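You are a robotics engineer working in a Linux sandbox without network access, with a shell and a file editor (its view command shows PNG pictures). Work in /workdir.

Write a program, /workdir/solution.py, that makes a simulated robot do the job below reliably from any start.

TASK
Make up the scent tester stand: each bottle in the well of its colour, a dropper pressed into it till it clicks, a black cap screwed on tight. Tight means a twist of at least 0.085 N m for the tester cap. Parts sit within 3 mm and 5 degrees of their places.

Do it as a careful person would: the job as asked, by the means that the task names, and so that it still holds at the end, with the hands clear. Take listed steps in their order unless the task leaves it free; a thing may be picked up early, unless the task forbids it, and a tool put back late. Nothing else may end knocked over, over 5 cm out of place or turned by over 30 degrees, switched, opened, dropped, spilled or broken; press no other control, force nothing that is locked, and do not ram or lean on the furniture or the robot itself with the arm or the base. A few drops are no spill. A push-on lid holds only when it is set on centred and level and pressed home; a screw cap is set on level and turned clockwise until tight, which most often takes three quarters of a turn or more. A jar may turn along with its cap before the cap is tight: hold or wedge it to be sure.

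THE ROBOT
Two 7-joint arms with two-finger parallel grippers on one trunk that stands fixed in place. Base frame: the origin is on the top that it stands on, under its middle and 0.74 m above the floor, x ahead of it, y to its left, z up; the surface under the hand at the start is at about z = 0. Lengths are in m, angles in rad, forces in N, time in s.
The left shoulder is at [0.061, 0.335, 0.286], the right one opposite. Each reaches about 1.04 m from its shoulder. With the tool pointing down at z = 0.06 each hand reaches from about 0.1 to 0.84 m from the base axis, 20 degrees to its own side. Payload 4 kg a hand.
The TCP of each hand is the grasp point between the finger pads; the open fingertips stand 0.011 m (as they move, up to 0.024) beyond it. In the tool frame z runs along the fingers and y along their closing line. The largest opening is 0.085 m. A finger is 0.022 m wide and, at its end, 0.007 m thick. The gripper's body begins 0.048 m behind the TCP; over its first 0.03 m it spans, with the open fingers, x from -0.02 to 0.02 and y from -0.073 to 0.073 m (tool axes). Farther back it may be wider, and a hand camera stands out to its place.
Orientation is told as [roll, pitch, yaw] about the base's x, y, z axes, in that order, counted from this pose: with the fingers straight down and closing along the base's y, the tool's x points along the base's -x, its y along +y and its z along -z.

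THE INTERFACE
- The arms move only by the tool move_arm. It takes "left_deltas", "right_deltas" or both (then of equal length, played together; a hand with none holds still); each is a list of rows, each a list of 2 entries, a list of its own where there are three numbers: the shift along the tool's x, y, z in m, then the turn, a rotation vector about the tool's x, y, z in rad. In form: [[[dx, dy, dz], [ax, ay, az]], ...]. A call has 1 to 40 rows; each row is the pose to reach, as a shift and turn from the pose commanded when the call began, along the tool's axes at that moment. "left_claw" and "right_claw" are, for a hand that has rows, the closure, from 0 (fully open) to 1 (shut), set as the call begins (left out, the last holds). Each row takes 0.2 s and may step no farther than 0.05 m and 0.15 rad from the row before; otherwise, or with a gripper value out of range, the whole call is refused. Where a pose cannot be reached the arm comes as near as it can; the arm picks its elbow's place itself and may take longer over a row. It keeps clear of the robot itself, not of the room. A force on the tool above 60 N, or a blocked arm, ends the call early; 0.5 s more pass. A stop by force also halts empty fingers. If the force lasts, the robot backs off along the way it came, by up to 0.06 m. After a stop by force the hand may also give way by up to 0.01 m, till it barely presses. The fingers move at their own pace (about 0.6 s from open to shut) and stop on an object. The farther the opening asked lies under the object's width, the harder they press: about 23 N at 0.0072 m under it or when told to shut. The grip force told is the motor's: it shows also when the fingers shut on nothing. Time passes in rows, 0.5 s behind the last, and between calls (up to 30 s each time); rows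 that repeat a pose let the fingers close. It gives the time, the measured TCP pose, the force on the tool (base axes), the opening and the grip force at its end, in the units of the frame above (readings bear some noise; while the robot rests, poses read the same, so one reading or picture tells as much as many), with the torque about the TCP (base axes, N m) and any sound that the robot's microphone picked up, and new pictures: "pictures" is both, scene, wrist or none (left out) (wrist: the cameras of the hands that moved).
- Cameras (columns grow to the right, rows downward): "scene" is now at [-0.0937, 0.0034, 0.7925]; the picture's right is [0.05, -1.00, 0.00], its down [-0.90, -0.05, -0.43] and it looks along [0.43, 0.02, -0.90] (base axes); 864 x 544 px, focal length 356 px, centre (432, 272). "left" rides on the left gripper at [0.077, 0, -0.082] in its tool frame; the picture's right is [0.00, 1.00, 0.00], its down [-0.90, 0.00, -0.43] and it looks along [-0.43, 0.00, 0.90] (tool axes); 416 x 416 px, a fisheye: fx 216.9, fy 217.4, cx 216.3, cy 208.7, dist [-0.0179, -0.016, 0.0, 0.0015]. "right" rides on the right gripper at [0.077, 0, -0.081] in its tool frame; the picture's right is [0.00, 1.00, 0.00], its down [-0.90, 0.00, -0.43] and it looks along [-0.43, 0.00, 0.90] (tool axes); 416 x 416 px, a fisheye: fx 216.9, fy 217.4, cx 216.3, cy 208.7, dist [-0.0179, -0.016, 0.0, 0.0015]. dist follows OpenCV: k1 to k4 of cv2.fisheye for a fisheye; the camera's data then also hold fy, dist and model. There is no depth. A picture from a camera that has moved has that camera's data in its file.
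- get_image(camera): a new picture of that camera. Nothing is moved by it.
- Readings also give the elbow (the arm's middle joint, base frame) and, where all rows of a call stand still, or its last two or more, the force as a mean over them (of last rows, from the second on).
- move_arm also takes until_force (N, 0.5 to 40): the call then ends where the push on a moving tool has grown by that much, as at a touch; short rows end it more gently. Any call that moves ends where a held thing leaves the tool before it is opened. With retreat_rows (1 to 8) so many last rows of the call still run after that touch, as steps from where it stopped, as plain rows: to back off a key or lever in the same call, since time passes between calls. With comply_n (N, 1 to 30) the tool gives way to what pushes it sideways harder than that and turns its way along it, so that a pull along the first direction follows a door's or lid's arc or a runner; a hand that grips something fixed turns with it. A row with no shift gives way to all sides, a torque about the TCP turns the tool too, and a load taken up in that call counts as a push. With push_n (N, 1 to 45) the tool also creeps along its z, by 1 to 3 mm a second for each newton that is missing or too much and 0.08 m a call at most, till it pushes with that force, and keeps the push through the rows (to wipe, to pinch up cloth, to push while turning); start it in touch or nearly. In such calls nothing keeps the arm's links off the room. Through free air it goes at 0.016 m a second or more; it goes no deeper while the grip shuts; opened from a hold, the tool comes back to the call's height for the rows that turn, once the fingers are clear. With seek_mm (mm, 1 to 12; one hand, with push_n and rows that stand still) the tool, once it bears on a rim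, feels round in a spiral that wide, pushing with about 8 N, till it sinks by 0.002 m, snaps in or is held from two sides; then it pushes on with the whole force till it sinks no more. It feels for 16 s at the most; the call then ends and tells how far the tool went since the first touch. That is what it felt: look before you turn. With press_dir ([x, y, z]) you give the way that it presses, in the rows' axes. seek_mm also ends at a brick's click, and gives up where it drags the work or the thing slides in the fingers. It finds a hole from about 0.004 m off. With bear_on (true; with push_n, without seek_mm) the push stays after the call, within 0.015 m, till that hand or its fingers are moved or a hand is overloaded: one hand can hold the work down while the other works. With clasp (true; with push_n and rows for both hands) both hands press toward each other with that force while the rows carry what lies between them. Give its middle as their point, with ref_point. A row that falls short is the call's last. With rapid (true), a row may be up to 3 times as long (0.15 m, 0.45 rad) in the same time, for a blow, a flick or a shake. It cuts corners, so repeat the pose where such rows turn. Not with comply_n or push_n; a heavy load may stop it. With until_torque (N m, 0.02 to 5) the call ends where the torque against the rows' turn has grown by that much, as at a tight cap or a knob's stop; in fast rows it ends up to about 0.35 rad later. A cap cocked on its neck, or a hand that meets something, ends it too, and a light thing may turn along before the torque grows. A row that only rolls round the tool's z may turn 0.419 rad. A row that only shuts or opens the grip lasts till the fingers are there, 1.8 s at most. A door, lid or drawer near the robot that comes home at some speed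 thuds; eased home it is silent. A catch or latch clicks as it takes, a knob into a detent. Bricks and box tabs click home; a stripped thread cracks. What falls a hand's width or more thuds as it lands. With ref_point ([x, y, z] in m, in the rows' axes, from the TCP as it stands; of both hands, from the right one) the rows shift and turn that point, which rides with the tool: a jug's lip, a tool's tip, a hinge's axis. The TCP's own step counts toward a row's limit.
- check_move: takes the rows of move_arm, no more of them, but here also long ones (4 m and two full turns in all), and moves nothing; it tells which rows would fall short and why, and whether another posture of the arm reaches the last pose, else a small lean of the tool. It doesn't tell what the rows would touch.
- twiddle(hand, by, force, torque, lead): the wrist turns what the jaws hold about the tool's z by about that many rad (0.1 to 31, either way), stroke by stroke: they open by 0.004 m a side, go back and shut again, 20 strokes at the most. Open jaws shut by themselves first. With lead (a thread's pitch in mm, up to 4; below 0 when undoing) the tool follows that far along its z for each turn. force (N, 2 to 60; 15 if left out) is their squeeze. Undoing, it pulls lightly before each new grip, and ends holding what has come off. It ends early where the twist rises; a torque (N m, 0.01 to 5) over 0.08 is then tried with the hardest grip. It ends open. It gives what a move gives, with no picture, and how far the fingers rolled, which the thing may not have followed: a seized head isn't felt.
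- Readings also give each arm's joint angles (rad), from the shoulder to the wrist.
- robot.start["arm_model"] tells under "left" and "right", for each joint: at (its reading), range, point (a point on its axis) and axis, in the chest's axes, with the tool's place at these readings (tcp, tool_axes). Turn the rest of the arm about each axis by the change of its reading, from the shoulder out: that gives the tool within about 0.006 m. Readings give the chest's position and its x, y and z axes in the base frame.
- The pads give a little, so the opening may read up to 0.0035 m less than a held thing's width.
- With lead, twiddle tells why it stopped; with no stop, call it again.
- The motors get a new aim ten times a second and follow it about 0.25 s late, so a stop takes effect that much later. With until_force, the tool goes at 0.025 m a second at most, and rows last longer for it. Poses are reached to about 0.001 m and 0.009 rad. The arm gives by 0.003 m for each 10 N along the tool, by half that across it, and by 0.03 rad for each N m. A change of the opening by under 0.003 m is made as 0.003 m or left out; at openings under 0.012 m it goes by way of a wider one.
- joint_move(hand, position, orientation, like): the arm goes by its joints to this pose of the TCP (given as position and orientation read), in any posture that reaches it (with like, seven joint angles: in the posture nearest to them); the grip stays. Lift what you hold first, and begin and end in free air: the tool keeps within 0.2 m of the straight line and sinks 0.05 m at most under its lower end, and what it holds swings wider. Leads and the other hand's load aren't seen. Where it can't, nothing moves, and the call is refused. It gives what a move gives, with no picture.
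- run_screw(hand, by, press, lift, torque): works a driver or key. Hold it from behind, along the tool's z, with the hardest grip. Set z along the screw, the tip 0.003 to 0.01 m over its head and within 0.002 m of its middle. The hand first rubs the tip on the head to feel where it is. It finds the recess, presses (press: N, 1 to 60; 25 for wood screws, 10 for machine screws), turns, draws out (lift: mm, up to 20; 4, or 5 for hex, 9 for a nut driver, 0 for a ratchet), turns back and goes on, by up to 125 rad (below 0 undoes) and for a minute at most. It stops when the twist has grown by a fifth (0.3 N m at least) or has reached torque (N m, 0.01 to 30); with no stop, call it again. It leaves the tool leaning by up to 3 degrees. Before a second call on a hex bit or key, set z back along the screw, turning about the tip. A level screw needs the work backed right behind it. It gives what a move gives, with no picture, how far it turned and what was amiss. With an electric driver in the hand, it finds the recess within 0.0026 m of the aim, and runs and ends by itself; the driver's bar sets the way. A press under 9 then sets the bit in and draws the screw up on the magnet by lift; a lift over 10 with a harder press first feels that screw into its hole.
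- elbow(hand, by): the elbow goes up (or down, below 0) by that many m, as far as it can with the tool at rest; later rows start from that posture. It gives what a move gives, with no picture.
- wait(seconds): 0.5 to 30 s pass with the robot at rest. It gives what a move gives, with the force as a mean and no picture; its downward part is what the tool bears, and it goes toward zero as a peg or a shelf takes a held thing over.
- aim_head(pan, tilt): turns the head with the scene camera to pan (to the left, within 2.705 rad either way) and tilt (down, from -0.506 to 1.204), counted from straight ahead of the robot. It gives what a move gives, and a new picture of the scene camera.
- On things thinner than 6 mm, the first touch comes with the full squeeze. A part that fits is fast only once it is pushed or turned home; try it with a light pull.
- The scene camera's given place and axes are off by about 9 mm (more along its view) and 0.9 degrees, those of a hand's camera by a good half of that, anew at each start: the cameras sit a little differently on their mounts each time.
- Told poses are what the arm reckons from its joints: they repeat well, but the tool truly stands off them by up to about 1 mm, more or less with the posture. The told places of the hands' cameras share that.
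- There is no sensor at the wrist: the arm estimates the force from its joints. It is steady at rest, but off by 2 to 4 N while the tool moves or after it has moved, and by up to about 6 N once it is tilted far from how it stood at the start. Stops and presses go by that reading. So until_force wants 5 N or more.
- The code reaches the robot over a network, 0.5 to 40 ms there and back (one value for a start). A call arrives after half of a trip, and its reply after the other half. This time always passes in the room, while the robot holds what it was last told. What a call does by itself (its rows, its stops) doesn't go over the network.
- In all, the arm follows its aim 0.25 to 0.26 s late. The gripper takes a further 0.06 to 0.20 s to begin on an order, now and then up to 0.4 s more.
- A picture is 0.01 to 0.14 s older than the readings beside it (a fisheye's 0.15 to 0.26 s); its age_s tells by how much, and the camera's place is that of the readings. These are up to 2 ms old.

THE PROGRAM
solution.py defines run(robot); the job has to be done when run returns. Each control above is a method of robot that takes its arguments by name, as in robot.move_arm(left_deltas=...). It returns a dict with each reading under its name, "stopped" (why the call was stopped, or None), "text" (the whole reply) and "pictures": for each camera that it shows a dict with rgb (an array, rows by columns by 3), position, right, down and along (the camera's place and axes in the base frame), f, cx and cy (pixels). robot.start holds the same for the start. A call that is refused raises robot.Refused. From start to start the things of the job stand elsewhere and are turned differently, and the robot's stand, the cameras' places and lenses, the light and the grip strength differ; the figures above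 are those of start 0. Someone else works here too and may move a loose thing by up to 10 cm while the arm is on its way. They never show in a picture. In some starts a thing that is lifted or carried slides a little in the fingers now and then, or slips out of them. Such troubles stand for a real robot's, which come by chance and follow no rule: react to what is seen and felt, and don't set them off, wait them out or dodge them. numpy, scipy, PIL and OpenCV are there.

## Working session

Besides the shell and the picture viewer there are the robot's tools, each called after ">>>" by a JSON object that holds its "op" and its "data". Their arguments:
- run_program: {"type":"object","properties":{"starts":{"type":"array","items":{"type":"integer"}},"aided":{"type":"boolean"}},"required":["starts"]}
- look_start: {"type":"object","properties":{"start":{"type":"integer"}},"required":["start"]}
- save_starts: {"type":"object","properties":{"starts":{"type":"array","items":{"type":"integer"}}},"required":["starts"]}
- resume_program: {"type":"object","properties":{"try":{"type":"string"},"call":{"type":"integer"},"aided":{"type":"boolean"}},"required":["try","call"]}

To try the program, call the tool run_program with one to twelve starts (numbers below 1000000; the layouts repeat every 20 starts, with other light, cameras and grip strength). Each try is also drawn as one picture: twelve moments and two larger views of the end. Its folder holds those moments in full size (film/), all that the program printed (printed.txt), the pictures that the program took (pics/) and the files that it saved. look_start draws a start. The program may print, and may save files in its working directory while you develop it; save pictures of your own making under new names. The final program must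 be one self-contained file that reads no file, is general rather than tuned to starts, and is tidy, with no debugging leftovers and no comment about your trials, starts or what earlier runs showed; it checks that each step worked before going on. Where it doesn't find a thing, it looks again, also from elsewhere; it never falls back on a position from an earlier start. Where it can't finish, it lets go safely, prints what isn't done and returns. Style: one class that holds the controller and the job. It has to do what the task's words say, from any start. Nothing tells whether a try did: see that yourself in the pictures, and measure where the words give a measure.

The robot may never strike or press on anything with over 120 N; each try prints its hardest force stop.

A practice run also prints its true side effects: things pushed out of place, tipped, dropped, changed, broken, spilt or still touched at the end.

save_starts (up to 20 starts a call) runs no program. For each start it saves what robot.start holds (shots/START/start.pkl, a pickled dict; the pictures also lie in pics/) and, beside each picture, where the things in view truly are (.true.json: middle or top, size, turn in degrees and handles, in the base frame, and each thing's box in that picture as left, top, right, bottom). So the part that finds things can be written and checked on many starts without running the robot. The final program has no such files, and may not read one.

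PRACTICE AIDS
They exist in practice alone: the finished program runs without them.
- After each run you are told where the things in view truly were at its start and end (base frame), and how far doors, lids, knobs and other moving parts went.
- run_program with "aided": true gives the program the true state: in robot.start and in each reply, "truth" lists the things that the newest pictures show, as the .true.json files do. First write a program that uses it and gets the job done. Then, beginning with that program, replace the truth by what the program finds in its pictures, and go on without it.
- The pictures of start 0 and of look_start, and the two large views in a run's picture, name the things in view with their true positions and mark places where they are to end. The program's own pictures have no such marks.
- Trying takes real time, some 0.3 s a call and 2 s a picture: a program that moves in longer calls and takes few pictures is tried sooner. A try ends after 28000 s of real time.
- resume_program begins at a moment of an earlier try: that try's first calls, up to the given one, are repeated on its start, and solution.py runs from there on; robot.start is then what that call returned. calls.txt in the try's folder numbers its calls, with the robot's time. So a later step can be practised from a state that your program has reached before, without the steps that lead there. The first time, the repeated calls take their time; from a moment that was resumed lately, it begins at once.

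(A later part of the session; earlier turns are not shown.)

```bash
cd /workdir; sed -n 118,377p src/b_optics.py
```

```text
        edges += [bottle_marks(quarter) for quarter, slope in zip((0, 1, 2, 3, None), facing) if slope > 0.15]
    return np.vstack(edges)


def drawn(view, pose, edges):
    """Where edges show in the picture: their pixels, their normals and their lengths there."""
    pixels, ends = project(view, moved(pose, [edges[:, :3], edges[:, :3] + edges[:, 3:]]))
    return pixels, unit(ends - pixels)[:, ::-1] * (1, -1), norm(ends - pixels, axis=1)


def response(field, pixels, normals):
    """How well the picture's edges at these pixels agree with these normals."""
    values, (x, y) = sample(field, pixels), np.moveaxis(normals, -1, 0)
    return values[..., 0] * (x * x - y * y) + values[..., 1] * 2 * x * y


def agreement(view, pose, edges):
    """How well the picture bears the edges out, and what share of them is in sight."""
    pixels, normals, lengths = drawn(view, pose, edges)
    weights = lengths * sample(view.clear, pixels)
    return response(view.edges, pixels, normals) @ weights / (weights.sum() + 1), weights.sum() / lengths.sum()


def matches(view, pose, edges, reach, slide):
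    """How far off, along its normal, the picture shows each piece of the edges, and how surely."""
    pixels, normals, lengths = drawn(view, pose, edges)
    shifts = square(slide).reshape(-1, 1, 2)
    start = shifts[(response(view.soft, pixels + shifts, normals) @ lengths).argmax()]
    tried = np.linspace(-reach, reach, 25)[:, None]
    scores = response(view.edges, pixels + start + tried[..., None] * normals, normals)
    misses = tried[(scores * (1 - 0.4 * (tried / reach) ** 2)).argmax(0), 0] + (start * normals).sum(1)
    weights = np.clip(scores.max(0) - 0.2, 0, 1) * np.minimum(lengths, 3) * sample(view.clear, pixels + start)
    return pixels, normals, misses, weights


def fit(sights, spreads, reaches, slide=0):
    """Finds the numbers, each about within its spread, that lay shapes onto the edges in pictures.

    A sight is a view, a shape (edges, or a kind of part) and a function from the numbers to its pose.
    """
    spreads = np.array(spreads, float)
    numbers = np.zeros(len(spreads))
    for reach in reaches:
        rows = []
        for view, shape, place in sights:
            pose = place(numbers)
            edges = outline(shape, view, pose) if isinstance(shape, str) else shape
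            pixels, normals, misses, weights = matches(view, pose, edges, reach, slide)
            nudged = project(view, [moved(place(numbers + step), edges[:, :3]) for step in 1e-6 * np.eye(len(spreads))])
            rows.append(np.c_[misses, weights, ((nudged - pixels) * normals).sum(2).T / 1e-6])
        rows = np.vstack(rows)
        misses, weights, slopes = rows[:, 0], rows[:, 1], rows[:, 2:]
        change, slide = np.zeros(len(spreads)), 0
        for tolerance in reach * np.array([10, 1, 0.5, 0.25, 0.25]):
            pull = slopes.T * weights / (1 + ((misses - slopes @ change) / tolerance) ** 2)
            change = np.linalg.solve(pull @ slopes + np.diag(spreads ** -2), pull @ misses - numbers / spreads ** 2)
        numbers = numbers + change
    return numbers


def cover(view, blocks, margin=0.0):
    """Marks the pixels that show none of the obstacles."""
    mask = np.ones(view.colour.shape[:2], np.float32)
    cube = np.array(list(product((-1, 0, 1), repeat=3)))
    for row in blocks:
        pieces = np.int32(row[12:15] / 0.04) + 1
        half = row[12:15] / pieces
        for middle in product(*[range(1 - count, count, 2) for count in pieces]):
            corners = (np.unique((cube + middle) * half, axis=0) @ row[:9].reshape(3, 3).T + row[9:12])[:, None]
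            points = (corners + unit(cube) * (1.06 * row[15] + margin)).reshape(-1, 3)
            points = points[unit(points - view.pose[:3, 3]) @ view.pose[:3, 2] > 0.15]
            if len(points) > 2:
                cv2.fillConvexPoly(mask, cv2.convexHull(np.int32(project(view, points).round().clip(-3000, 3000))), 0)
    return mask


def masked(view, blocks):
    """A view in which the pixels that show these obstacles do not count."""
    mask = cover(view, blocks, 0.001)
    return Data(**vars(view) | {'clear': view.clear * mask, 'soft': view.soft * mask[..., None]})


def rays(view):
    """The direction in which each pixel of a fisheye looks."""
    offsets = (np.dstack(np.indices(view.grey.shape)[::-1]) - view.centre) / view.focal
    angles = np.linspace(0, 1.5, 100)
    angle = np.interp(norm(offsets, axis=2), angles * np.polyval(view.dist, angles ** 2), angles)[..., None]
    return np.float32(np.dstack([unit(offsets) * np.sin(angle), np.cos(angle)]) @ view.pose[:3, :3].T)


def tones(tone, table):
    """How each pixel's colour differs from that of the bare table around it."""
    for darkest in (0.8, 0.4):
        bare = table * (tone.mean(2) > -darkest) * (np.ptp(tone, axis=2) < darkest / 2)
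        small = cv2.resize(np.dstack([tone * bare[..., None], bare]), None, fx=0.25, fy=0.25, interpolation=cv2.INTER_AREA)
        small = cv2.resize(blur(small, 4) + 0.05 * blur(small, 12), tone.shape[1::-1])
        tone = tone - small[..., :3] / (small[..., 3:] + 1e-3)
    return tone


def card_edges():
    """The rim of the instruction card and the lines that are printed on it."""
    half = CARD.width / 2
    return np.vstack([line(np.array((0, -half, z)), np.array((0, half, z)), 0.006) for z in (0, 0.138, 0.267, CARD.height)]
                     + [line(np.array((0, y, 0)), np.array((0, y, 0.267)), 0.006) for y in (-half, -0.067, 0.067, half)])


def top_edges(fixture):
    """The edges on the top of the stand or the board."""
    top = 2 * fixture.half[2]
    return np.vstack([rectangle(top * Z, fixture.half, 0.004)]
                     + [rectangle((*tag, top), (0.024, 0.01), 0.004) for tag in fixture.tags])


def pad_edges(opening):
    """The light strips on the sides of the finger pads that face the hand's camera."""
    tip = tip_reach(opening) - 0.0044
    strip = np.array([(0.011, opening / 2 + out, tip - back)
                      for out, back in ((0.0018, 0), (0.0065, 0), (0.0065, 0.0337), (0.0018, 0.0337))])
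    return np.vstack([polygon(strip * (1, side, 1), 0.0012) for side in (1, -1)])


def peaks(image, least, size):
    """The pixels at which an image has its highest local maxima, highest first."""
    rows, columns = np.nonzero((image >= spread(image, size, size)) & (image > least))
    return np.c_[columns, rows][np.argsort(-image[rows, columns])]


def silhouette(view, kind, pose):
    """Marks the pixels that a part at this pose covers."""
    mask = np.zeros(view.grey.shape, np.float32)
    for is_round, low, high, half in PARTS[kind].solids:
        ends = [circle(z, half, half / 3) if is_round else rectangle(z * Z, (half, half), half / 3) for z in (low, high)]
        cv2.fillConvexPoly(mask, cv2.convexHull(np.int32(project(view, moved(pose, np.vstack(ends)[:, :3])).round())), 1)
    return mask


def square(radius, step=1.0):
    """A square of pixel offsets, rows by columns."""
    return plane_grid(*[np.arange(-radius, radius + 0.01, step)] * 2, 0)[..., 1::-1]


def showing(view, mask, kind, pose):
    """The share of a part's outline that falls on a mask."""
    pixels, _, lengths = drawn(view, pose, outline(kind, view, pose))
    return sample(mask, pixels) @ lengths / lengths.sum()


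def match_edges(view, kind, pose, radius):
    """How well a part's edges fit the picture at best when they are shifted, and that shift."""
    pixels, normals, lengths = drawn(view, pose, outline(kind, view, pose))
    shifts = square(radius, 1.5).reshape(-1, 1, 2)
    scores = response(view.soft, pixels + shifts, normals) @ lengths / lengths.sum()
    return scores.max(), shifts[scores.argmax(), 0]


def match_shading(view, kind, pose, radius):
    """The share of the fine shading that a pale part explains at best, in whatever light, and its shift."""
    eye, pixel = view.pose[:3, 3], project(view, pose[:3, 3])
    size = int(view.focal[0] * 0.016 / norm(pose[:3, 3] - eye)) + 4
    shape = (2 * size + 1, 2 * size + 1, -1)
    depth, normals = cast(kind, moved(inv(pose), eye), sample(view.rays, pixel + square(size)).reshape(-1, 3) @ pose[:3, :3])
    body = np.float32(depth < np.inf).reshape(shape)
    layers = blur(np.float32(np.dstack([body, normals.reshape(shape), (1 - body) * blur(body, size / 4)[..., None]])), 0.8)
    layers = np.linalg.svd((layers - blur(layers, 1.5)).reshape(-1, 5), full_matrices=False)[0].reshape(shape)
    patch = sample(view.detail, pixel + square(size + radius))
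    patch = np.tanh(patch / (2.5 * patch[radius:-radius, radius:-radius].std() + 1e-6))
    explained = sum(cv2.matchTemplate(patch, layer, cv2.TM_CCORR) ** 2 for layer in cv2.split(layers))
    return explained.max() / ((patch[radius // 2:-radius // 2, radius // 2:-radius // 2] ** 2).sum() + 1e-6), square(radius).reshape(-1, 2)[explained.argmax()]


def onto(view, pose, anchor, pixel):
    """The pose, shifted over the table until the point on its axis at the anchor shows at the pixel."""
    eye, sight, point = view.pose[:3, 3], sample(view.rays, pixel.clip(0, len(view.rays) - 1)), moved(pose, anchor * Z)
    return shift((eye + sight * (point[2] - eye[2]) / min(sight[2], -0.1) - point) * (1, 1, 0)) @ pose


def align(view, pose, edges, slide):
    """Fits a large thing on the table to a view, starting from a pose that is off by some pixels."""
    pose = slid(pose, fit([(view, edges, lambda numbers: slid(pose, numbers))], (0.02, 0.02, 0.08), (5, 3, 2, 1.5), slide))
    score, share = agreement(view, pose, edges)
    return Data(pose=pose, score=score, share=share)


def settle(view, kind, pose, slide=0):
    """Fits a part on the table to a view, starting from a pose that is nearly right."""
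    pose = slid(pose, fit([(view, kind, lambda numbers: slid(pose, numbers))], (0.003, 0.003, 0.15), (2.5, 1.5, 1), slide))
    score, share = agreement(view, pose, outline(kind, view, pose))
    tone = view.tone[spread(silhouette(view, kind, pose), 3, 3) * view.clear > 0].mean(1)
    percent, depth = PARTS[kind].shade
    sure = min(share / 0.6, 1) * np.clip(-np.percentile(np.r_[tone, 0], percent) / depth, 0, 1)
    return Data(kind=kind, pose=pose, worth=sure * score / PARTS[kind].score, sure=sure,
                distance=norm(pose[:3, 3] - view.pose[:3, 3]))


def search(view, kind, upright, pixel):
    """Finds the pose on the table at which a part that shows near a pixel fits best."""
    rest, match = upright_pose if upright else lying_pose, match_shading if kind == 'dropper' else match_edges
    turns = (np.pi / 2 if kind == 'bottle' else 0.1) if upright else np.pi if kind == 'cap' else 2 * np.pi
    anchor, radius = 0.025 * (kind == 'bottle'), int(0.011 * view.focal[0] / max(sample(view.range, pixel), 0.08)) + 2
    poses = [onto(view, rest(kind, 0, 0, yaw), anchor, pixel) for yaw in np.arange(0, turns - 0.01, np.pi / 20)]
    scores, shifts = map(np.array, zip(*[match(view, kind, pose, radius) for pose in poses]))
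    tops = [index for index in np.argsort(-scores) if scores[index] >= scores[[index - 1, (index + 1) % len(poses)]].max()]
    best = max((settle(view, kind, onto(view, poses[index], anchor, pixel + shifts[index]))
                for index in tops[:1 if kind == 'dropper' else 3]), key=lambda sighting: sighting.worth)
    if kind == 'dropper':
        rivals = scores[[pose[:3, 2] @ best.pose[:3, 2] < 0.6 for pose in poses]]
        best.worth = (best.worth + best.sure * scores.max() / best.distance / 0.85) / 2
        best.lead = 1 - rivals.max(initial=0) / (scores.max() + 1e-6)
    return best


def tint(view, points):
    """The colour at points of the base frame, as seen against that of the table."""
    return np.median(sample(view.colour, project(view, points)).reshape(-1, 3), axis=0) - view.white


def hue(view, points):
    colour = tint(view, points)
    return colour - colour.mean()


def label_clue(view, pose):
    """The hue of a bottle's label, the longer the better it shows."""
    clue, field = np.zeros(3), plane_grid(np.linspace(-0.03, -0.012, 5), np.linspace(-0.009, 0.009, 5), 0.015)[..., ::-1]
    for quarter in range(4):
        face = pose @ turn(quarter * np.pi / 2 * Z)
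        points = moved(face, field)
        toward = view.pose[:3, 3] - points[2, 2]
        if sample(view.clear, project(view, points)).mean() > 0.9:
            clue += hue(view, points) * max(unit(toward) @ face[:3, 0] - 0.12, 0) / norm(toward)
    return clue


def mouth_clue(view, pose):
    """A vector toward a cap's closed end, which is lighter than its mouth; the longer the surer."""
    eye, (radius, _, long) = moved(inv(pose), view.pose[:3, 3]), PARTS['cap'].half
    end = np.sign(eye[2])
    disc = moved(pose, np.vstack([circle(end * long, ring, 0.002)[:, :3] for ring in (0.002, 0.004, 0.006)]))
    side = moved(pose, [(radius * np.cos(angle), radius * np.sin(angle), z)
                        for angle, z in product(heading(eye) + np.linspace(-0.9, 0.9, 7), np.linspace(-0.012, 0.012, 5))])
    wall = np.percentile(sample(view.grey, project(view, side)), 10) - view.white.mean()
    weight = max((abs(eye[2]) - long) / (eye @ eye) - 0.7, 0) * (sample(view.clear, project(view, disc)).mean() > 0.7)
    return end * pose[:3, 2] * weight * np.clip(2 * tint(view, disc).mean() - wall + 2.2, -1, 1)


def dark_seeds(view):
    """The middles of dark patches that are large enough for a cap or a bottle's shoulder."""
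    dark = cv2.morphologyEx(np.uint8((blur(view.tone.mean(2), 1) < -0.6) * view.free), cv2.MORPH_CLOSE, np.ones((3, 3)))
    return peaks(blur(cv2.distanceTransform(dark, cv2.DIST_L2, 5) * view.range / view.focal[0], 1), 0.005, 9)


def pale_seeds(view):
    """The places at which pale ground shows shading that runs more than one way."""
    pale = cv2.erode(view.pale * view.free, np.ones((7, 7)), borderValue=0)
    fine, coarse = (blur(view.grey * pale, sigma) / (blur(pale, sigma) + 1e-3) for sigma in (1, 2.5))
    down, right = np.array(np.gradient(fine - coarse)) * cv2.erode(pale, np.ones((3, 3)))
    across, along, mixed = (blur(values, 4) for values in (right * right, down * down, right * down))
    weaker = (across + along - np.hypot(across - along, 2 * mixed)) * pale
    return peaks(weaker, 6 * np.median(weaker[pale > 0]), 15)[:12] if pale.any() else []
```

```bash
cd /workdir; cat src/d_vision.py
```

```text
    # Seeing

    def look(self, camera):
        """A new picture, taken at rest."""
        self.command('wait', seconds=0.5)
        return self.shade(self.view(camera, self.robot.get_image(camera=camera)['pictures'][camera]))

    def view(self, camera, picture):
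        """A picture with its camera, its edges, and which of its pixels show more than the robot."""
        told = shift(picture['position'])
        told[:3, :3] = Rotation.from_matrix(np.array([picture[axis] for axis in ('right', 'down', 'along')]).T).as_matrix()
        rgb = np.asarray(picture['rgb'], np.float32)
        view = Data(camera=camera, pose=told, colour=np.log(rgb + 8), edges=edge_field(rgb), dist=None,
                    focal=np.array([picture['f'], picture.get('fy', picture['f'])]),
                    centre=np.array([picture['cx'], picture['cy']]))
        view.grey, view.clear = view.colour.mean(2), 1
        if camera in HANDS:
            view.tool, view.opening = self.pose(camera), self.width(camera)
            view.pose = view.tool @ self.mounts.setdefault(camera, inv(view.tool) @ told)
            view.dist = np.r_[picture['dist'][::-1], 1]
            view.clear = rays(view) @ view.pose[:3, 2] > 0.52
        view.clear = view.clear * cover(view, self.robot_blocks(camera))
        view.soft = blur(view.edges * view.clear[..., None], 1.2)
        return view

    def robot_blocks(self, camera):
        """The parts of the robot that may stand in a camera's way."""
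        blocks = []
        for hand in HANDS:
            balls = np.vstack([finger_balls(self.width(hand)), body_balls(self.width(hand))])
            balls = placed([self.pose(hand)], balls[balls[:, 2] > -0.085] if hand == camera else balls)[0]
            if hand != camera:
                balls = np.vstack([balls, self.link_balls(hand, [self.posture(hand)])[0] + (0, 0, 0, 0.008)])
            blocks += ball_blocks(balls) + [block(self.pose(hand) @ shift(-0.07 * Z), (0.02, 0.06, 0.02))]
        return blocks + ([] if camera in HANDS else self.columns())

    def find_table(self, view):
        """Finds the table's far left corner, behind which the walls stand."""
        step = 0.005
        xs, ys = np.arange(-0.3, 1, step), np.arange(-0.85, 1, step)
        pixels = project(view, plane_grid(xs, ys, 0))
        grey = sample(blur(view.grey, 1), pixels)
        clear = cv2.erode(sample(view.clear, pixels), np.ones((5, 5))) > 0.99

        def far_edge(axis, places, part):
            edge = np.minimum(np.abs(np.gradient(grey, axis=axis)) / 0.04, 1) * clear
            edge, seen = np.moveaxis(edge, axis, 0)[:, part], np.moveaxis(clear, axis, 0)[:, part]
            profile = spread(edge, 3, 1).sum(1) / (seen.sum(1) + 20)
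            size = round(TABLE[axis] / step)
            return places[size + (profile[size:] * spread(profile, 13, 1)[:-size, 0]).argmax()]

        left = far_edge(1, ys, np.abs(xs - 0.3) < 0.35)
        self.corner = (far_edge(0, xs, np.abs(np.abs(ys - left + TABLE[1] / 2) - 0.44) < 0.14), left)

    def find_card(self, view):
        """Finds the instruction card by its edges and the lines that are printed on it."""
        half, height = CARD.width / 2, CARD.height
        across = np.array([(0, y, z) for y in np.linspace(-half, half, 30) for z in (0, 0.008, 0.138, 0.267)])
        upward = np.array([(0, y, z) for y in (-half, -0.067, 0.067, half) for z in np.linspace(0.01, 0.26, 30)])
        slopes = [np.minimum(np.abs(np.gradient(blur(view.grey, 0.7), axis=axis)) / 0.03, 1) for axis in (0, 1)]
        level, plumb = (blur(np.maximum(slopes[axis] - slopes[1 - axis], 0) * view.clear, 1.5) for axis in (0, 1))
        back, left = self.corner
        offsets = plane_grid(back - CARD.setback + np.arange(-0.06, 0.06, 0.005),
                             left - TABLE[1] / 2 + np.arange(-0.25, 0.25, 0.005), 0).reshape(-1, 1, 3)
        best = 0
        for yaw in np.arange(-0.16, 0.17, 0.02):
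            pose = self.card_pose(0, 0, yaw)
            score = (sample(level, project(view, moved(pose, across) + offsets)).mean(1)
                     + sample(plumb, project(view, moved(pose, upward) + offsets)).mean(1))
            if score.max() > best:
                best, self.card = score.max(), shift(offsets[score.argmax(), 0]) @ pose

    def shade(self, view):
        """Marks where a hand's view shows the table, and how it differs from a bare table."""
        view.pose = view.tool @ self.mounts[view.camera]
        view.rays, eye = rays(view), view.pose[:3, 3]
        view.range = np.float32(eye[2] / np.maximum(-view.rays[..., 2], 1e-3))
        ground = eye[:2] + view.rays[..., :2] * view.range[..., None]
        on_table = (np.abs(ground - self.corner + np.array(TABLE) / 2) < np.array(TABLE) / 2 - 0.035).all(2)
        behind = block(self.card @ turn(-CARD.lean * Y) @ shift(0.14 * X), (0.12, CARD.width / 2, 0), 0.012)
        view.table = view.clear * on_table * cover(view, self.room()[2:] + [behind])
        view.white = np.median(view.colour[view.table > 0 if view.table.any() else view.clear > 0], axis=0)
        view.tone = tones(view.colour - view.white, view.table)
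        view.pale = np.float32((view.tone.mean(2) > -0.75) & (np.ptp(view.tone, axis=2) < 0.3))
        pale = cv2.erode(view.pale * view.clear, np.ones((5, 5)))
        view.detail = (view.grey - blur(view.grey * pale, 1.5) / (blur(pale, 1.5) + 1e-3)) * pale
        return view

    def locate(self, fixture, views):
        """Searches the views for the stand or the board; gives its pose, or None."""
        step, edges = 0.004, top_edges(fixture)
        grid = plane_grid(*[edge - np.arange(0, size, step)[::-1] for edge, size in zip(self.corner, TABLE)],
                          2 * fixture.half[2])
        total, weight = 0, 1e-3
        for view in views:
            seen = view.table * (1 if fixture is STAND else cover(view, self.stand_blocks(), 0.008))
            pixels = project(view, grid)
            trust = sample(seen, pixels) * (0.3 / norm(grid - view.pose[:3, 3], axis=2)) ** 6
            total = total + trust * (sample(norm(view.tone, axis=2), pixels).clip(0, 0.5) - 0.25)
            weight = weight + trust
        beyond = (np.abs(plane_grid(*[step * np.arange(-45, 46)] * 2, 0)) - fixture.half).max(2)
        pattern = np.float32(beyond < 0) - 0.5 * ((beyond > 0.006) & (beyond < 0.018))
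        gains = np.array([cv2.filter2D(total / weight, -1, cv2.warpAffine(
            pattern, cv2.getRotationMatrix2D((45, 45), degrees, 1), pattern.shape), borderType=cv2.BORDER_CONSTANT)
                          for degrees in range(0, 180, 3)])
        index, row, column = np.unravel_index(gains.argmax(), gains.shape)
        pose = flat(*grid[row, column, :2], np.radians(3 * index))
        views = sorted(views, key=lambda view: 2 * norm(view.pose[:3, 3] - pose[:3, 3]) - agreement(view, pose, edges)[1])
        best = max((align(view, pose @ turn(angle * Z), edges, 14) for view, angle in product(views[:2], (0, np.pi))),
                   key=lambda found: found.score * found.share)
        return best.pose if best.score * best.share > 0.3 else None

    def stand_blocks(self, but_well=None):
        """The stand and what has been set into it."""
        blocks = [block(self.stand @ shift(STAND.half[2] * Z), STAND.half)]
        for well, level in enumerate(self.level):
            if level and well != but_well:
                blocks += [block(self.seat(well, 0.0335), (0.015, 0.015, 0.0335)),
                           block(self.seat(well, 0.07), (0.007, 0.007, PARTS[KINDS[level - 1]].top - 0.076), 0.006)]
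        return blocks

    def board_blocks(self):
        return [] if self.board is None else [block(self.board @ shift(BOARD.half[2] * Z), BOARD.half)]

    def held_blocks(self):
        return [block(self.pose(hand) @ held.offset, PARTS[held.kind].half)
                for hand, held in self.held.items() if held is not None]

    def calibrate(self, hand, views):
        """Finds how the hand's camera truly sits on its mount, from views of the stand and the fingers."""
        def sight(view, edges, pose, loose):
            return view, edges, lambda numbers: (view.pose @ inv(nudge(numbers)) @ inv(view.pose)
                                                 @ pose @ flat(*numbers[6:] * loose))

        for slide, fingers in ((18, False), (3, True)):
            sights = [sight(view, top_edges(STAND), self.stand, 1) for view in views]
            for view in views if fingers else ():
                unmasked = Data(**vars(view) | {'clear': np.ones_like(view.clear), 'soft': blur(view.edges, 1.2)})
                sights.append(sight(unmasked, pad_edges(view.opening), view.tool, 0))
            numbers = fit(sights, [0.008] * 3 + [0.015] * 3 + [0.02] * 3, (4, 3, 2, 1.5), slide)
            scores = [agreement(view, place(numbers), edges)[0] for view, edges, place in sights]
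            self.mounts[hand], self.stand = self.mounts[hand] @ nudge(numbers), self.stand @ flat(*numbers[6:])
            for view in views:
                view.pose = view.tool @ self.mounts[hand]
        if not views or np.median(scores[:len(views)]) < 0.6:
            raise RuntimeError(f'the {hand} camera does not show the stand where it should be')

    def look_at(self, target, height, hands=HANDS, roll=None):
        """A picture of a place on the table from a hand's camera, as a list that is empty if none gets there."""
        run = self.viewpoint(target, height, hands, roll)
        if run is None:
            return []
        self.attempt(run)
        if self.held[run.hand] is None:
            self.set_opening(run.hand, WIDEST)
        return [self.look(run.hand)]

    def get_bearings(self):
        """Finds the walls, the card and the stand, tunes the hands' cameras and maps the table."""
        view = self.view('scene', self.command('aim_head', pan=0.0, tilt=1.12)['pictures']['scene'])
        self.find_table(view)
        self.find_card(view)
        middle = self.corner[1] - TABLE[1] / 2
        spots = [(0.42, 0.34), (0.17, 0.36), (0.4, 0), (0.17, 0), (0.17, -0.36), (0.42, -0.34)]
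        views = [view for x, y in spots for view in self.look_at((x, middle + y), 0.25)]
        self.stand = self.locate(STAND, views)
        if self.stand is None:
            raise RuntimeError('the stand was not found')
        for hand in HANDS:
            way = -np.sign(self.posture(hand)[6])
            close = [view for roll, height in ((-2.2, 0.23), (-0.8, 0.16), (0.8, 0.23), (2.2, 0.16))
                     for view in self.look_at(self.stand[:2, 3], height, [hand], way * roll)]
            self.calibrate(hand, close)
            views += close
        self.take_stock(views)

    def take_stock(self, views):
        """Reads the card's place, the board's, the wells' colours and the loose things from the views."""
        cards = [align(self.shade(view), self.card, card_edges(), 20) for view in views[:6]]
        card = max(cards, key=lambda found: found.score * found.share)
        self.card = card.pose if card.score * card.share > 0.15 else self.card
        views = [self.shade(view) for view in views]
        self.board = self.locate(BOARD, views)
        views.sort(key=lambda view: agreement(view, self.stand, top_edges(STAND))[1])
        field = plane_grid(np.linspace(-0.021, 0.021, 9), np.linspace(-0.008, 0.008, 5), 2 * STAND.half[2])
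        self.tags = unit(np.median([[hue(view, moved(self.stand, field + (*tag, 0))) for tag in TAGS]
                                    for view in views[-3:]], axis=0))
        for view in views:
            self.map_table(view)

    def look_over(self, spot):
        for view in self.look_at(spot, 0.18):
            self.inspect(view)

    def survey(self, kind):
        """Searches the table from near by until a thing of the kind turns up."""
        middle = self.corner[1] - TABLE[1] / 2
        spots = np.array(list(product((0.1, 0.29, 0.48), middle + np.arange(-2, 3) * 0.22)))
        spots += self.random.uniform(-0.04, 0.04, 2)
        for spot in [self.last_place, *spots[np.argsort(norm(spots - self.last_place, axis=1))]]:
            self.look_over(spot)
            if any(thing.kind == kind and self.open_wells(thing) for thing in self.things):
                return

    def forget(self, thing):
        self.things = [other for other in self.things if other is not thing]

    def note(self, view, sighting, thing):
        """Enters a sighting of a thing, and takes its pixels out of the view."""
        kind, pose = sighting.kind, sighting.pose
        if kind == 'bottle':
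            thing.clues = thing.clues + label_clue(view, pose)
            thing.well = self.well_for(thing.clues)
        elif kind == 'cap':
            thing.clues = thing.clues + mouth_clue(view, pose)
            pose = pose @ turn(np.pi * X) if pose[:3, 2] @ thing.clues < 0 else pose
        else:
            thing.clues = thing.clues / 2 + pose[:3, 2] * sighting.lead / sighting.distance ** 2
            pose = settle(view, kind, thing.pose).pose if unit(thing.clues) @ pose[:3, 2] < 0.7 else pose
        if sighting.distance < max(thing.distance, 0.3):
            thing.pose, thing.distance = pose, sighting.distance
        self.things = [other for other in self.things if other is not thing and gaps(
            np.r_[other.pose[:3, 3], 0.002], [block(pose, PARTS[kind].half)]) > 0] + [thing]
        rest = 1 - silhouette(view, kind, pose)
        view.free = view.free * cv2.erode(rest, np.ones((5, 5)))
        view.clear, view.detail = view.clear * rest, view.detail * cv2.erode(rest, np.ones((5, 5)))
        view.seen.append(thing)

    def well_for(self, colour):
        return int((self.tags @ colour).argmax()) if norm(colour) > 0.1 else None

    def review(self, view, thing):
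        """Looks whether a known thing is still where it was."""
        kind, distance = thing.kind, norm(thing.pose[:3, 3] - view.pose[:3, 3])
        if (distance > SIGHT or not among(thing, self.things) or among(thing, view.seen)
                or showing(view, view.clear, kind, thing.pose) < 0.6):
            return
        if kind == 'dropper':
            sighting = search(view, kind, is_upright(thing.pose), project(view, thing.pose[:3, 3]))
        else:
            sighting = settle(view, kind, thing.pose, int(view.focal[0] * 0.006 / distance))
        if sighting.worth > PARTS[kind].least[0]:
            self.note(view, sighting, thing)
        elif distance < max(1.1 * thing.distance, 0.3) and showing(view, view.free, kind, thing.pose) > 0.9:
            self.forget(thing)

    def discover(self, view, pixel, kinds):
        """Tries what could stand or lie at a pixel, and enters the best fit if it is good."""
        if not sample(view.free, pixel):
            return
        sightings = [search(view, kind, upright, pixel) for kind, upright in product(kinds, (False, True))]
        for sighting in sightings:
            sighting.worth *= 1 if is_upright(sighting.pose) == (sighting.kind == 'bottle') else 0.85
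        best = max(sightings, key=lambda sighting: sighting.worth)
        kind, pose = best.kind, best.pose
        known = [thing for thing in self.things if thing.kind == kind and norm(thing.pose[:3, 3] - pose[:3, 3]) < 0.011]
        if (best.worth > PARTS[kind].least[0 if known else 1] and best.distance < SIGHT
                and showing(view, view.free, kind, pose) > (0.85 if kind == 'dropper' else 0.65)):
            self.note(view, best, known[0] if known else self.new_thing(kind, pose))

    def new_thing(self, kind, pose, clues=np.zeros(3)):
        return Data(kind=kind, pose=pose, distance=np.inf, clues=clues, well=self.well_for(clues))

    def map_table(self, view):
        """Brings the list of loose things up to date with a view; gives those that it shows."""
        view.seen = []
        view.free = (view.table * (view.range < SIGHT + 0.04) * cv2.erode(view.clear, np.ones((9, 9)), borderValue=0)
                     * cover(view, self.stand_blocks() + self.board_blocks() + self.held_blocks(), 0.002))
        things = sorted(self.things, key=lambda thing: norm(thing.pose[:3, 3] - view.pose[:3, 3]))
        for thing in things:
            if thing.kind != 'dropper':
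                self.review(view, thing)
        for pixel in dark_seeds(view):
            self.discover(view, pixel, ('bottle', 'cap'))
        for pixel in pale_seeds(view):
            self.discover(view, pixel, ('dropper',))
        for thing in things:
            if thing.kind == 'dropper':
                self.review(view, thing)
        return view.seen

    def check_held(self, hand, views):
        """Finds how far the thing has slid between the fingers; gives its pose as the last view shows it.

        One view cannot tell all ways of sliding apart, so it is first of all read for a slide downward.
        """
        held, tool = self.held[hand], self.pose(hand)
        down = turn(np.arctan2(-tool[2, 0], -tool[2, 2]) * Y)

        def place(view, numbers):
            return (shift(numbers[2:] * (view.camera != hand)) @ tool
                    @ shift(moved(down, (numbers[0], 0, numbers[1]))) @ held.offset)

        spreads = np.array((0.002, 0.004, 0.001, 0.001, 0.001))
        tried = np.array(list(product(np.arange(-4, 5) * 0.001, np.arange(-4, 8) * 0.0015, [0], [0], [0])))
        plain = (len(views) > 1) | (tried[:, 0] == 0)
        scores = 0.06 * plain - 0.01 * ((tried / spreads) ** 2).sum(1)
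        for view in views:
            edges = outline(held.kind, view, tool @ held.offset)
            for index, numbers in enumerate(tried):
                pixels, normals, lengths = drawn(view, place(view, numbers), edges)
                scores[index] += response(view.soft, pixels, normals) @ lengths / lengths.sum()
        start = tried[scores.argmax()]
        if len(views) == 1 and plain[scores.argmax()]:
            spreads[0] /= 100
        numbers = start + fit([(view, held.kind, lambda numbers, view=view: place(view, start + numbers))
                               for view in views], spreads / 2, (2.5, 1.5, 1))
        poses = [place(view, numbers) for view in views]
        scores = [agreement(view, pose, outline(held.kind, view, pose)) for view, pose in zip(views, poses)]
        self.debug = numbers, scores
        if np.mean(scores, axis=0).min() < 0.3:
            return tool @ held.offset
        held.offset = inv(tool) @ poses[0]
        return poses[-1]

    def follow(self, fixture, pose, view):
        """The pose of the stand or the board as a view shows it; looks for it anew if it has been moved."""
        others = self.stand_blocks()[fixture is STAND:] + self.held_blocks() + self.columns()
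        found = align(masked(view, others), pose, top_edges(fixture), 3)
        self.debug2 = found
        if found.share < 0.35 or norm(pose[:3, 3] - view.pose[:3, 3]) > SIGHT:
            return pose
        if found.score > 0.3:
            return found.pose
        return self.locate(fixture, [near for roll in (-1.5, 1.5) for near in self.look_at(pose[:2, 3], 0.27, roll=roll)])

    def follow_stand(self, view):
        pose = self.follow(STAND, self.stand, view)
        if pose is None:
            raise RuntimeError('the stand is not where it was')
        self.stand = pose

    def inspect(self, view):
        """Brings all that stands on the table up to date with a view; gives the loose things that it shows."""
        self.follow_stand(view)
        if self.board is not None:
            self.board = self.follow(BOARD, self.board, view)
        return self.map_table(view)

    def shows_seated(self, view, kind, well):
        """Whether the view allows that a part sits in its place."""
        pose = self.seat(well, PARTS[kind].seat - 0.005 * (kind == 'cap'))
        view = masked(view, self.stand_blocks(but_well=well)[1:])
        pose = slid(pose, fit([(view, kind, lambda numbers: slid(pose, numbers))], (0.001, 0.001, 0.02), (2.5, 1.5), 2))
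        edges = outline(kind, view, pose)
        score, share = agreement(view, pose, edges[moved(pose, edges[:, :3])[:, 2] > 2 * STAND.half[2]])
        self.debug3 = score, share, moved(inv(self.seat(well, 0)), pose[:3, 3])
        return share < 0.5 or score > 0.15
```

```bash
cd /workdir; cat src/e_plan.py; cat dev/log.py; cat dev/lg.py; cat dev/build.sh
```

```text
    # Planning

    def doubt(self, hand, pose):
        """The cost of a pose like one that has failed before."""
        return sum(hand == tried and np.abs(pose - before).max() < 0.04 for tried, before in self.failed)

    @staticmethod
    def squeeze(poses, opening, blocks):
        """The cost of how closely the hand passes the obstacles on its way down."""
        way = [shift(height * Z) @ poses[-1] for height in (0, 0.012, 0.03, 0.06)] + [poses[0]]
        gap = min(gaps(placed(way, finger_balls(opening)), blocks).min(),
                  gaps(placed(way, body_balls(opening)), blocks).min() - 0.003)
        return 50 * max(0.012 - gap, 0) if gap > 0.0005 else np.inf

    @staticmethod
    def sunk(tool, bite, opening, width):
        """The tool pushed on till its tips are a bite past its origin or near the table; else None."""
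        tool = tool @ shift((bite - tip_reach(width)) * Z)
        back = max(0.0015 - lowest_tip(tool, (opening, width)), 0) / -tool[2, 2]
        return tool @ shift(-back * Z) if bite - back > 0.0025 else None

    def plain_grips(self, thing):
        """Grips round the thing's middle, from any side and at any lean; a skew grip turns it square."""
        part, upright = PARTS[thing.kind], is_upright(thing.pose)
        anchor = thing.pose[:3, 3] + (0.009 * Z if upright and thing.kind == 'bottle' else 0)
        yaw = heading(thing.pose[:3, 0 if upright else 2])
        for quarter, skew, lean in product(range(4), (0, 0.3, -0.3, 0.6, -0.6), (0, 0.26, -0.26, 0.52, -0.52, 0.73, -0.73)):
            width, length = 2 * np.array(part.half)[[0, 0] if upright else [2, 0] if quarter % 2 else [0, 2]]
            tool = shift(anchor) @ turn((yaw + quarter * np.pi / 2 + skew) * Z) @ DOWN @ turn(lean * Y)
            for spare, cost in ((0.022, 0), (0.01, 0.25)):
                opening = width * np.cos(skew) + length * abs(np.sin(skew)) + spare
                pose = self.sunk(tool @ shift(0.009 * np.sin(lean) * X), part.bite, opening, width)
                if pose is not None and opening < WIDEST:
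                    yield Data(tool=pose, offset=inv(pose) @ slid(thing.pose, (0, 0, skew)), opening=opening,
                               width=width, cost=cost + 0.9 * abs(lean) + 6 * abs(skew), passable=False)

    def foot_grips(self, thing):
        """Grips across the foot of a lying thing that leave its head free for the other hand."""
        part = PARTS[thing.kind]
        taker = hand_balls(part.openings[0])
        for flip, pitch in product((0, np.pi), (0, 0.22, -0.18, 0.44, 0.66)):
            local = (shift((part.edge - 0.005 * abs(np.tan(pitch))) * Z) @ ACROSS @ turn(pitch * Y)
                     @ shift(-0.011 * X) @ turn(flip * Z))
            meeting = inv(local @ shift((part.bite - tip_reach(part.foot_width)) * Z)) @ inv(shift(part.reach * Z) @ ALONG)
            if gaps(placed([meeting], taker), ball_blocks(body_balls(part.foot_width))).min() < 0.002:
                continue
            for roll, opening in product((0,) if thing.kind == 'bottle' else (0, 0.2, -0.2), part.openings):
                rolled = thing.pose @ turn(roll * Z)
                pose = self.sunk(rolled @ local, part.bite, opening, part.foot_width)
                if pose is not None:
                    cost = 0.9 * abs(pitch) + 1.6 * abs(roll) + 0.25 * (opening < part.openings[0]) + 0.03 * flip
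                    yield Data(tool=pose, offset=inv(pose) @ rolled, opening=opening, width=part.foot_width,
                               cost=cost, passable=True)

    def open_wells(self, thing):
        """The wells that are ready for this thing."""
        ready = [well for well, level in enumerate(self.level) if level == KINDS.index(thing.kind)]
        return [well for well in ready if thing.kind != 'bottle' or well == thing.well]

    def insertion_poses(self, kind, offset, well, spin):
        return approach(self.seat(well, PARTS[kind].seat) @ turn(spin * Z) @ inv(offset), 0.034)

    def insertion(self, hand, kind, offset, wells):
        """The best way for a hand to set what it holds into one of the wells, or None."""
        best = None
        count = 4 if kind == 'bottle' else 12
        for well in wells:
            blocks = self.clutter(but_well=well)
            for spin in np.arange(count) * 2 * np.pi / count:
                poses = self.insertion_poses(kind, offset, well, spin)
                run = self.stations(hand, poses)
                if run is None:
                    continue
                run.well, run.spin = well, spin
                run.cost += self.squeeze(poses, PARTS[kind].head_width + 0.01, blocks) + self.doubt(hand, poses[-1])
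                run.cost += 0.1 * abs(run.postures[-1, 6] + SIDE[hand] * (kind == 'cap'))
                if run.cost < (best.cost if best else np.inf):
                    best = run
        return best

    def takers(self, thing, known):
        """For each hand, the well to which it had best take this thing when it is handed it."""
        wells = self.open_wells(thing)
        offset = shift(PARTS[thing.kind].reach * Z) @ ALONG
        for hand, well in product(HANDS, wells):
            if (hand, well) not in known:
                known[hand, well] = self.insertion(hand, thing.kind, offset, [well])
        return {hand: min((Data(well=well, cost=known[hand, well].cost - (known[OTHER[hand], well] is None))
                           for well in wells if known[hand, well]), key=lambda way: way.cost, default=None)
                for hand in HANDS}

    def choose(self, things):
        """The best plan to bring one of the things to its well, or at least to a better place; or None."""
        known, plans = {}, []
        for thing in things:
            upright = is_upright(thing.pose)
            takers = self.takers(thing, known)
            blocks = self.clutter(but_thing=thing)
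            grips = list(self.plain_grips(thing)) + ([] if upright else list(self.foot_grips(thing)))
            best = None
            for grip in sorted(grips, key=lambda grip: grip.cost + 4 * (not upright and not grip.passable)):
                direct = grip.passable or (upright and thing.kind == 'bottle')
                if best and best.cost < grip.cost + 4 * (not direct) - 1:
                    break
                poses = approach(grip.tool, 0.048 if upright else 0.033)
                cost = grip.cost + self.squeeze(poses, grip.opening, blocks)
                for run in (self.stations(hand, poses) for hand in HANDS if cost < np.inf):
                    if run is None:
                        continue
                    if grip.passable:
                        goal = takers[OTHER[run.hand]]
                    else:
                        goal = direct and self.insertion(run.hand, thing.kind, grip.offset, self.open_wells(thing))
                    total = cost + run.cost + self.doubt(run.hand, grip.tool) + (goal.cost if goal else 5)
                    if best is None or total < best.cost:
                        best = Data(thing=thing, grip=grip, run=run, cost=total, well=goal.well if goal else None)
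            plans += [best] if best else []
        return min(plans, key=lambda plan: plan.cost, default=None)

    def meeting(self, giver):
        """Runs for both hands to pass a thing in the air, over a free part of the table."""
        held, taker = self.held[giver], OTHER[giver]
        part, blocks, best = PARTS[held.kind], self.clutter(), None
        rise = np.pi / 4 - np.arcsin(held.offset[2, 2]) / 2
        for x, y, yaw in product((0.32, 0.39), (0, -0.08, 0.08), (0, 0.35, -0.35)):
            pose = flat(x, y, yaw + SIDE[taker] * np.pi / 2, 0.165) @ turn((np.pi / 2 - rise) * Y)
            give = pose @ inv(held.offset)
            giving = self.stations(giver, [give, give @ shift(-0.07 * Z)])
            below = gaps(np.array([x, y, 0.02, 0]), blocks)
            for flip in (0, np.pi) if giving else ():
                offset = shift(part.reach * Z) @ turn(flip * Z) @ ALONG
                take = pose @ inv(offset)
                taking = self.stations(taker, [take @ shift(-0.06 * Z), take])
                if taking is None or gaps(placed([give, take], body_balls(0.045)), blocks).min() < 0.015:
                    continue
                cost = (giving.cost + taking.cost + 0.3 * abs(yaw) + 4 * max(0.06 - below, 0)
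                        + self.doubt(giver, give) + self.doubt(taker, take))
                if best is None or cost < best.cost:
                    best = Data(giving=giving, taking=taking, offset=offset, cost=cost)
        if best is None:
            raise RuntimeError('the hands find no place to meet')
        return best

    def resting_place(self, hand):
        """A run that lays the held thing on a free spot in reach of both hands; a bottle upright if it can be."""
        held = self.held[hand]
        part, blocks, best = PARTS[held.kind], self.clutter(), None
        axis = held.offset[:3, 2]
        angle = np.arctan2(axis[0], -axis[2])
        if abs(axis[1]) > 0.7:
            lean = 0.0
        elif held.kind == 'bottle' and abs(angle) < 0.85:
            lean = angle
        else:
            lean = min((angle + np.pi / 2, angle - np.pi / 2, angle - 1.5 * np.pi, angle + 1.5 * np.pi),
                       key=lambda value: abs(value - 0.05))
        tool = DOWN @ turn(np.clip(lean, -0.75, 0.95) * Y)
        pose = tool @ held.offset
        slope = abs(pose[2, 2])
        lowest = min(pose[2, 3] - slope * part.half[2] - np.sqrt(max(1 - slope ** 2, 0)) * part.half[0],
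                     lowest_tip(tool, (held.width,)))
        tool = shift(np.r_[-pose[:2, 3], 0.001 - lowest]) @ tool
        spots = [(x, y) for x, y in product(np.arange(0.2, 0.5, 0.03), np.arange(-0.27, 0.28, 0.03))
                 if all(0.26 < norm(arm.shoulder[:2] - (x, y)) < 0.67 for arm in self.arms.values())]
        room = gaps(np.c_[spots, np.tile((0.01, 0), (len(spots), 1))], blocks)
        for index, yaw in product(np.argsort(-room)[:6], np.arange(8) * np.pi / 4):
            poses = approach(flat(*spots[index], yaw) @ tool, 0.02)
            run = self.stations(hand, poses)
            if run is not None:
                run.cost += self.squeeze(poses, held.width + 0.015, blocks) - 10 * min(room[index], 0.08)
                run.cost += self.doubt(hand, poses[-1])
                best = run if run.cost < (best.cost if best else np.inf) else best
        if best is None:
            raise RuntimeError(f'there is no free spot for the {held.kind}')
        return best

    def viewpoint(self, target, height, hands=HANDS, roll=None):
        """A run to where a hand's camera looks down on the target, with the wrist near a given roll."""
        blocks, best = self.room(), None
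        for hand, yaw in product(hands, np.arange(12) * np.pi / 6):
            tool = flat(*target, yaw, height) @ DOWN @ shift(-0.04 * X)
            offset = tool[:2, 3] - self.arms[hand].shoulder[:2]
            for nearest in (0.22, 0.3):
                change = np.clip(norm(offset), nearest, 0.62) - norm(offset)
                pose = shift(np.r_[unit(offset) * change, 0]) @ tool
                run = self.stations(hand, [pose])
                if run is None or gaps(placed([pose], body_balls(WIDEST)), blocks).min() < 0.025:
                    continue
                run.cost += 8 * abs(change) + (0 if roll is None else abs(run.postures[0, 6] - roll))
                best = run if best is None or run.cost < best.cost else best
        return best



import pickle, sys, traceback, time
NAMES = ['jasmine', 'orange', 'apple', 'peony', 'sandalwood']


def kind_of(n):
    return 'cap' if 'cap' in n else 'dropper' if 'insert' in n else 'bottle' if n.split()[0] in NAMES else None


def mm(v):
    return (np.array(v) * 1000).round(1).tolist()


class Logged(TesterStand):
    """dev only: logs views and calls"""
    def __init__(self, robot):
        super().__init__(robot)
        self.log, self.calls, self.truth, self.known = [], [], robot.start.get('truth'), {}
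        self.out = open('trace.txt', 'w')
        self.setbacks = 0

    def say(self, *a):
        print(f'{self.state["t"]:7.1f}', *a, file=self.out, flush=True)

    def command(self, control, **k):
        t0 = self.state['t']
        try:
            return super().command(control, **k)
        finally:
            o = self.state
            if control != 'wait':
                hand = k.get('hand') or ('left' if 'left_deltas' in k else 'right')
                extra = [l[:110] for l in o.get('text', '').split('\n') if not l.startswith(('left', 'right', 'chest', 'head', 't:', 'truth', 'picture')) and len(l) < 450]
                dq = '' if 'like' not in k else 'dq %.2f' % np.abs(np.array(k['like']) - self.posture(hand)).max()
                f = sys._getframe(1); names = []
                while f and len(names) < 4:
                    names.append(f.f_code.co_name); f = f.f_back
                self.say('  ', '<'.join(names[:3]), hand[0], 'dt %.1f' % (o['t'] - t0), np.round(o[hand + '_position'], 4).tolist(), 'w', o[hand + '_grip_width'],
                         'F', o[hand + '_contact_force'], 'q', np.round(self.posture(hand), 2).tolist(), dq,
                         {a: round(float(b), 2) for a, b in k.items() if a in ('by', 'until_force', 'push_n', 'seek_mm')} or '', extra or '')

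    def look(self, camera):
        self.command('wait', seconds=0.5)
        o = self.robot.get_image(camera=camera)
        self.truth = o.get('truth')
        self.known.update({t['name']: t for t in self.truth or []})
        view = self.shade(self.view(camera, o['pictures'][camera]))
        f = sys._getframe(1)
        view.truth, view.index = self.truth, len(self.log)
        self.log.append(dict(camera=camera, tag=f.f_code.co_name, up=f.f_back.f_code.co_name, truth=self.truth,
                             picture={k: v for k, v in o['pictures'][camera].items() if k != 'rgb'},
                             png=cv2.imencode('.png', o['pictures'][camera]['rgb'])[1].tobytes(),
                             state={k: v for k, v in self.state.items() if k not in ('pictures', 'truth', 'text')},
                             held={h: v and dict(vars(v)) for h, v in self.held.items()}, level=list(self.level),
                             things=[dict(vars(t)) for t in self.things], stand=self.stand, board=self.board, tags=self.tags, card=self.card,
                             mounts={k: v.copy() for k, v in self.mounts.items()}, trying=self.trying))
        self.say('LOOK', len(self.log) - 1, camera, f.f_code.co_name)
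        return view

    def true_of(self, kind, place):
        ts = [t for t in self.known.values() if kind_of(t['name']) == kind]
        return min(ts, key=lambda t: norm(np.array(t['centre']) - place), default=None)

    def check_held(self, hand, views):
        held = self.held[hand]; before = held.offset.copy()
        pose = super().check_held(hand, views)
        want = self.pose(hand) @ held.offset; t = self.true_of(held.kind, want[:3, 3])
        err = t and mm(self.pose(hand)[:3, :3].T @ (np.array(t['centre']) - want[:3, 3]))
        self.say('HELD', hand, held.kind, len(views), 'change', mm(held.offset[:3, 3] - before[:3, 3]), 'turn %.1f' % np.degrees(self.debug[0][2]), 'err', err,
                 'tilt %.1f' % np.degrees(np.arccos(np.clip(want[2, 2], -1, 1))), t and t['tilt'], 'score', np.round(self.debug[1], 2).tolist())
        return pose

    def follow(self, fixture, pose, view):
        new = super().follow(fixture, pose, view); f = self.debug2
        if f.share >= 0.35 and norm(pose[:3, 3] - view.pose[:3, 3]) <= SIGHT and f.score < 0.55:
            self.say('FOLLOW', 'stand' if fixture is STAND else 'board', view.index, '%.2f %.2f' % (f.score, f.share), new is not None and mm(new[:3, 3] - pose[:3, 3]))
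        return new

    def lower(self, hand, goal):
        held = self.held[hand]; t = self.true_of(held.kind, (self.pose(hand) @ held.offset)[:3, 3])
        st = next((s for s in self.known.values() if 'stand' in s['name']), None)
        if t and st:
            target = moved(flat(*st['centre'][:2], np.radians(st['yaw'])), (*WELLS[held.well], 0))
            if held.kind != 'bottle':
                target = np.array(self.true_of('bottle', target)['centre'])
            then = np.array(self.log[-1]['state'][hand + '_position'])
            self.say('AIM', held.kind, t['name'], 'well', held.well, 'miss', mm((np.array(t['centre']) + goal[:3, 3] - then - target)[:2]), 'tilt', t['tilt'])
        try:
            super().lower(hand, goal)
        finally:
            self.say('LOWERED', held.kind, 'height', mm(self.pose(hand)[2, 3] - goal[2, 3]))

    def shows_seated(self, view, kind, well):
        ok = super().shows_seated(view, kind, well)
        t = self.true_of(kind, self.seat(well, PARTS[kind].seat)[:3, 3])
        self.say('SEATED', kind, well, ok, np.round(self.debug3[:2], 2).tolist(), t and (t['name'], t['centre'], t['tilt']))
        return ok

    def pick(self, plan):
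        th = plan.thing; t = self.true_of(th.kind, th.pose[:3, 3])
        self.say('PICK', th.kind, t and t['name'], 'well', th.well, 'err', t and mm(th.pose[:3, :3].T @ (np.array(t['centre']) - th.pose[:3, 3])), 'clues', np.round(th.clues, 2).tolist(),
                 'yaw %.0f' % np.degrees(heading(th.pose[:3, 0 if is_upright(th.pose) else 2])), t and t['yaw'])
        super().pick(plan)

    def take_stock(self, views):
        super().take_stock(views)
        self.say('STOCK', [(k, sum(t.kind == k for t in self.things)) for k in KINDS], sorted(t.well for t in self.things if t.well is not None),
                 'false', [(t.kind, mm(t.pose[:2, 3])) for t in self.things if self.known and norm(np.array(self.true_of(t.kind, t.pose[:3, 3])['centre']) - t.pose[:3, 3]) > 0.008])

    def forget(self, thing):
        if sys._getframe(1).f_code.co_name != 'pick':
            t = self.true_of(thing.kind, thing.pose[:3, 3])
            self.say('FORGET', thing.kind, mm(thing.pose[:2, 3]), 'true off', t and round(norm(np.array(t['centre']) - thing.pose[:3, 3]) * 1000))
        super().forget(thing)

    def choose(self, things):
        plan = super().choose(things)
        if plan is None:
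            self.say('NOPLAN', [(t.kind, mm(t.pose[:2, 3])) for t in things])
            return plan
        g = plan.grip
        self.say('PLAN', plan.thing.kind, plan.thing.pose[:3, 3].round(3).tolist(), plan.run.hand, 'well', plan.well, 'cost %.2f' % plan.cost,
                 'lean %.0f' % np.degrees(np.arccos(min(1, -g.tool[2, 2]))), 'open', round(g.opening, 3), 'pass', g.passable, 'off', g.offset[:3, 3].round(4).tolist())
        return plan

    def persist(self, step, done, tries):
        def traced():
            try:
                step()
            except Exception as e:
                self.say('SETBACK', repr(e)[:150], [f.name for f in traceback.extract_tb(e.__traceback__)][2:])
                self.setbacks += 1
                if self.setbacks > 14:
                    raise KeyboardInterrupt
                raise
        return super().persist(traced, done, tries)

    def work(self):
        try:
            super().work()
        except KeyboardInterrupt:
            pass
        finally:
            pickle.dump(dict(log=self.log, start={k: v for k, v in self.robot.start.items() if k != 'pictures'}, corner=self.corner, card=self.card), open('log.pkl', 'wb'))
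            print('END t', self.state['t'], 'level', self.level, 'pics', len(self.log))


def run(robot):
    Logged(robot).work()
import sys,pickle,glob; sys.path.insert(0,'/workdir/dev')
from sol import *
def load(run):
    L=pickle.load(open(f'/workdir/runs/{run}/log.pkl','rb')); j=TesterStand(Data(start=L['start'])); j.corner,j.card=L['corner'],L['card']
    return j,L['log']
def rgb(e): return cv2.imdecode(np.frombuffer(e['png'],np.uint8),1)
def setup(j,e,mounts=False):
    j.state=e['state']; j.held={h:v and Data(**v) for h,v in e['held'].items()}; j.level=list(e['level'])
    if mounts: j.mounts={k:v.copy() for k,v in e['mounts'].items()}
def view(j,e,mounts=False):
    setup(j,e,mounts); v=j.view(e['camera'],dict(e['picture'],rgb=rgb(e))); v.rgb=rgb(e); v.truth=e['truth']; return v
def sheet(ims,cols,name='pics/m.png'):
    H=max(i.shape[0] for i in ims);W=max(i.shape[1] for i in ims)
    ims=[cv2.copyMakeBorder(np.ascontiguousarray(i),0,H-i.shape[0],0,W-i.shape[1],0) for i in ims]
    while len(ims)%cols: ims.append(ims[0]*0)
    cv2.imwrite('/workdir/'+name,np.vstack([np.hstack(ims[i:i+cols]) for i in range(0,len(ims),cols)])[...,::-1])
def label(im,t):
    im=np.ascontiguousarray(im); cv2.putText(im,str(t),(2,11),0,.4,(255,0,0),1); return im
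if __name__=='__main__':
    j,L=load(sys.argv[1]); sheet([label(rgb(L[int(i)]),f"{i} {L[int(i)]['tag']}") for i in sys.argv[2:]],4)
def loaded(run):
    j,L=load(run); vars(j).update(pickle.load(open(f'/workdir/runs/{run}/cal.pkl','rb'))); return j,L
NAMES = ['jasmine', 'orange', 'apple', 'peony', 'sandalwood']
def kind_of(n): return 'cap' if 'cap' in n else 'dropper' if 'insert' in n else 'bottle' if n.split()[0] in NAMES else None
def restore(j,e):
    """state of the job as it was at a logged look (new logs)"""
    setup(j,e,True); j.stand,j.board,j.tags,j.card=e['stand'],e['board'],e['tags'],e['card']; j.things=[Data(**t) for t in e['things']]
    return j.shade(view(j,e,True))
#!/bin/bash
# build.sh out [addon...]
cd /workdir; out=$1; shift
cat src/a_head.py src/b_optics.py src/c_motion.py src/d_vision.py src/e_plan.py src/f_job.py "$@" > $out
python3 -m py_compile $out
```

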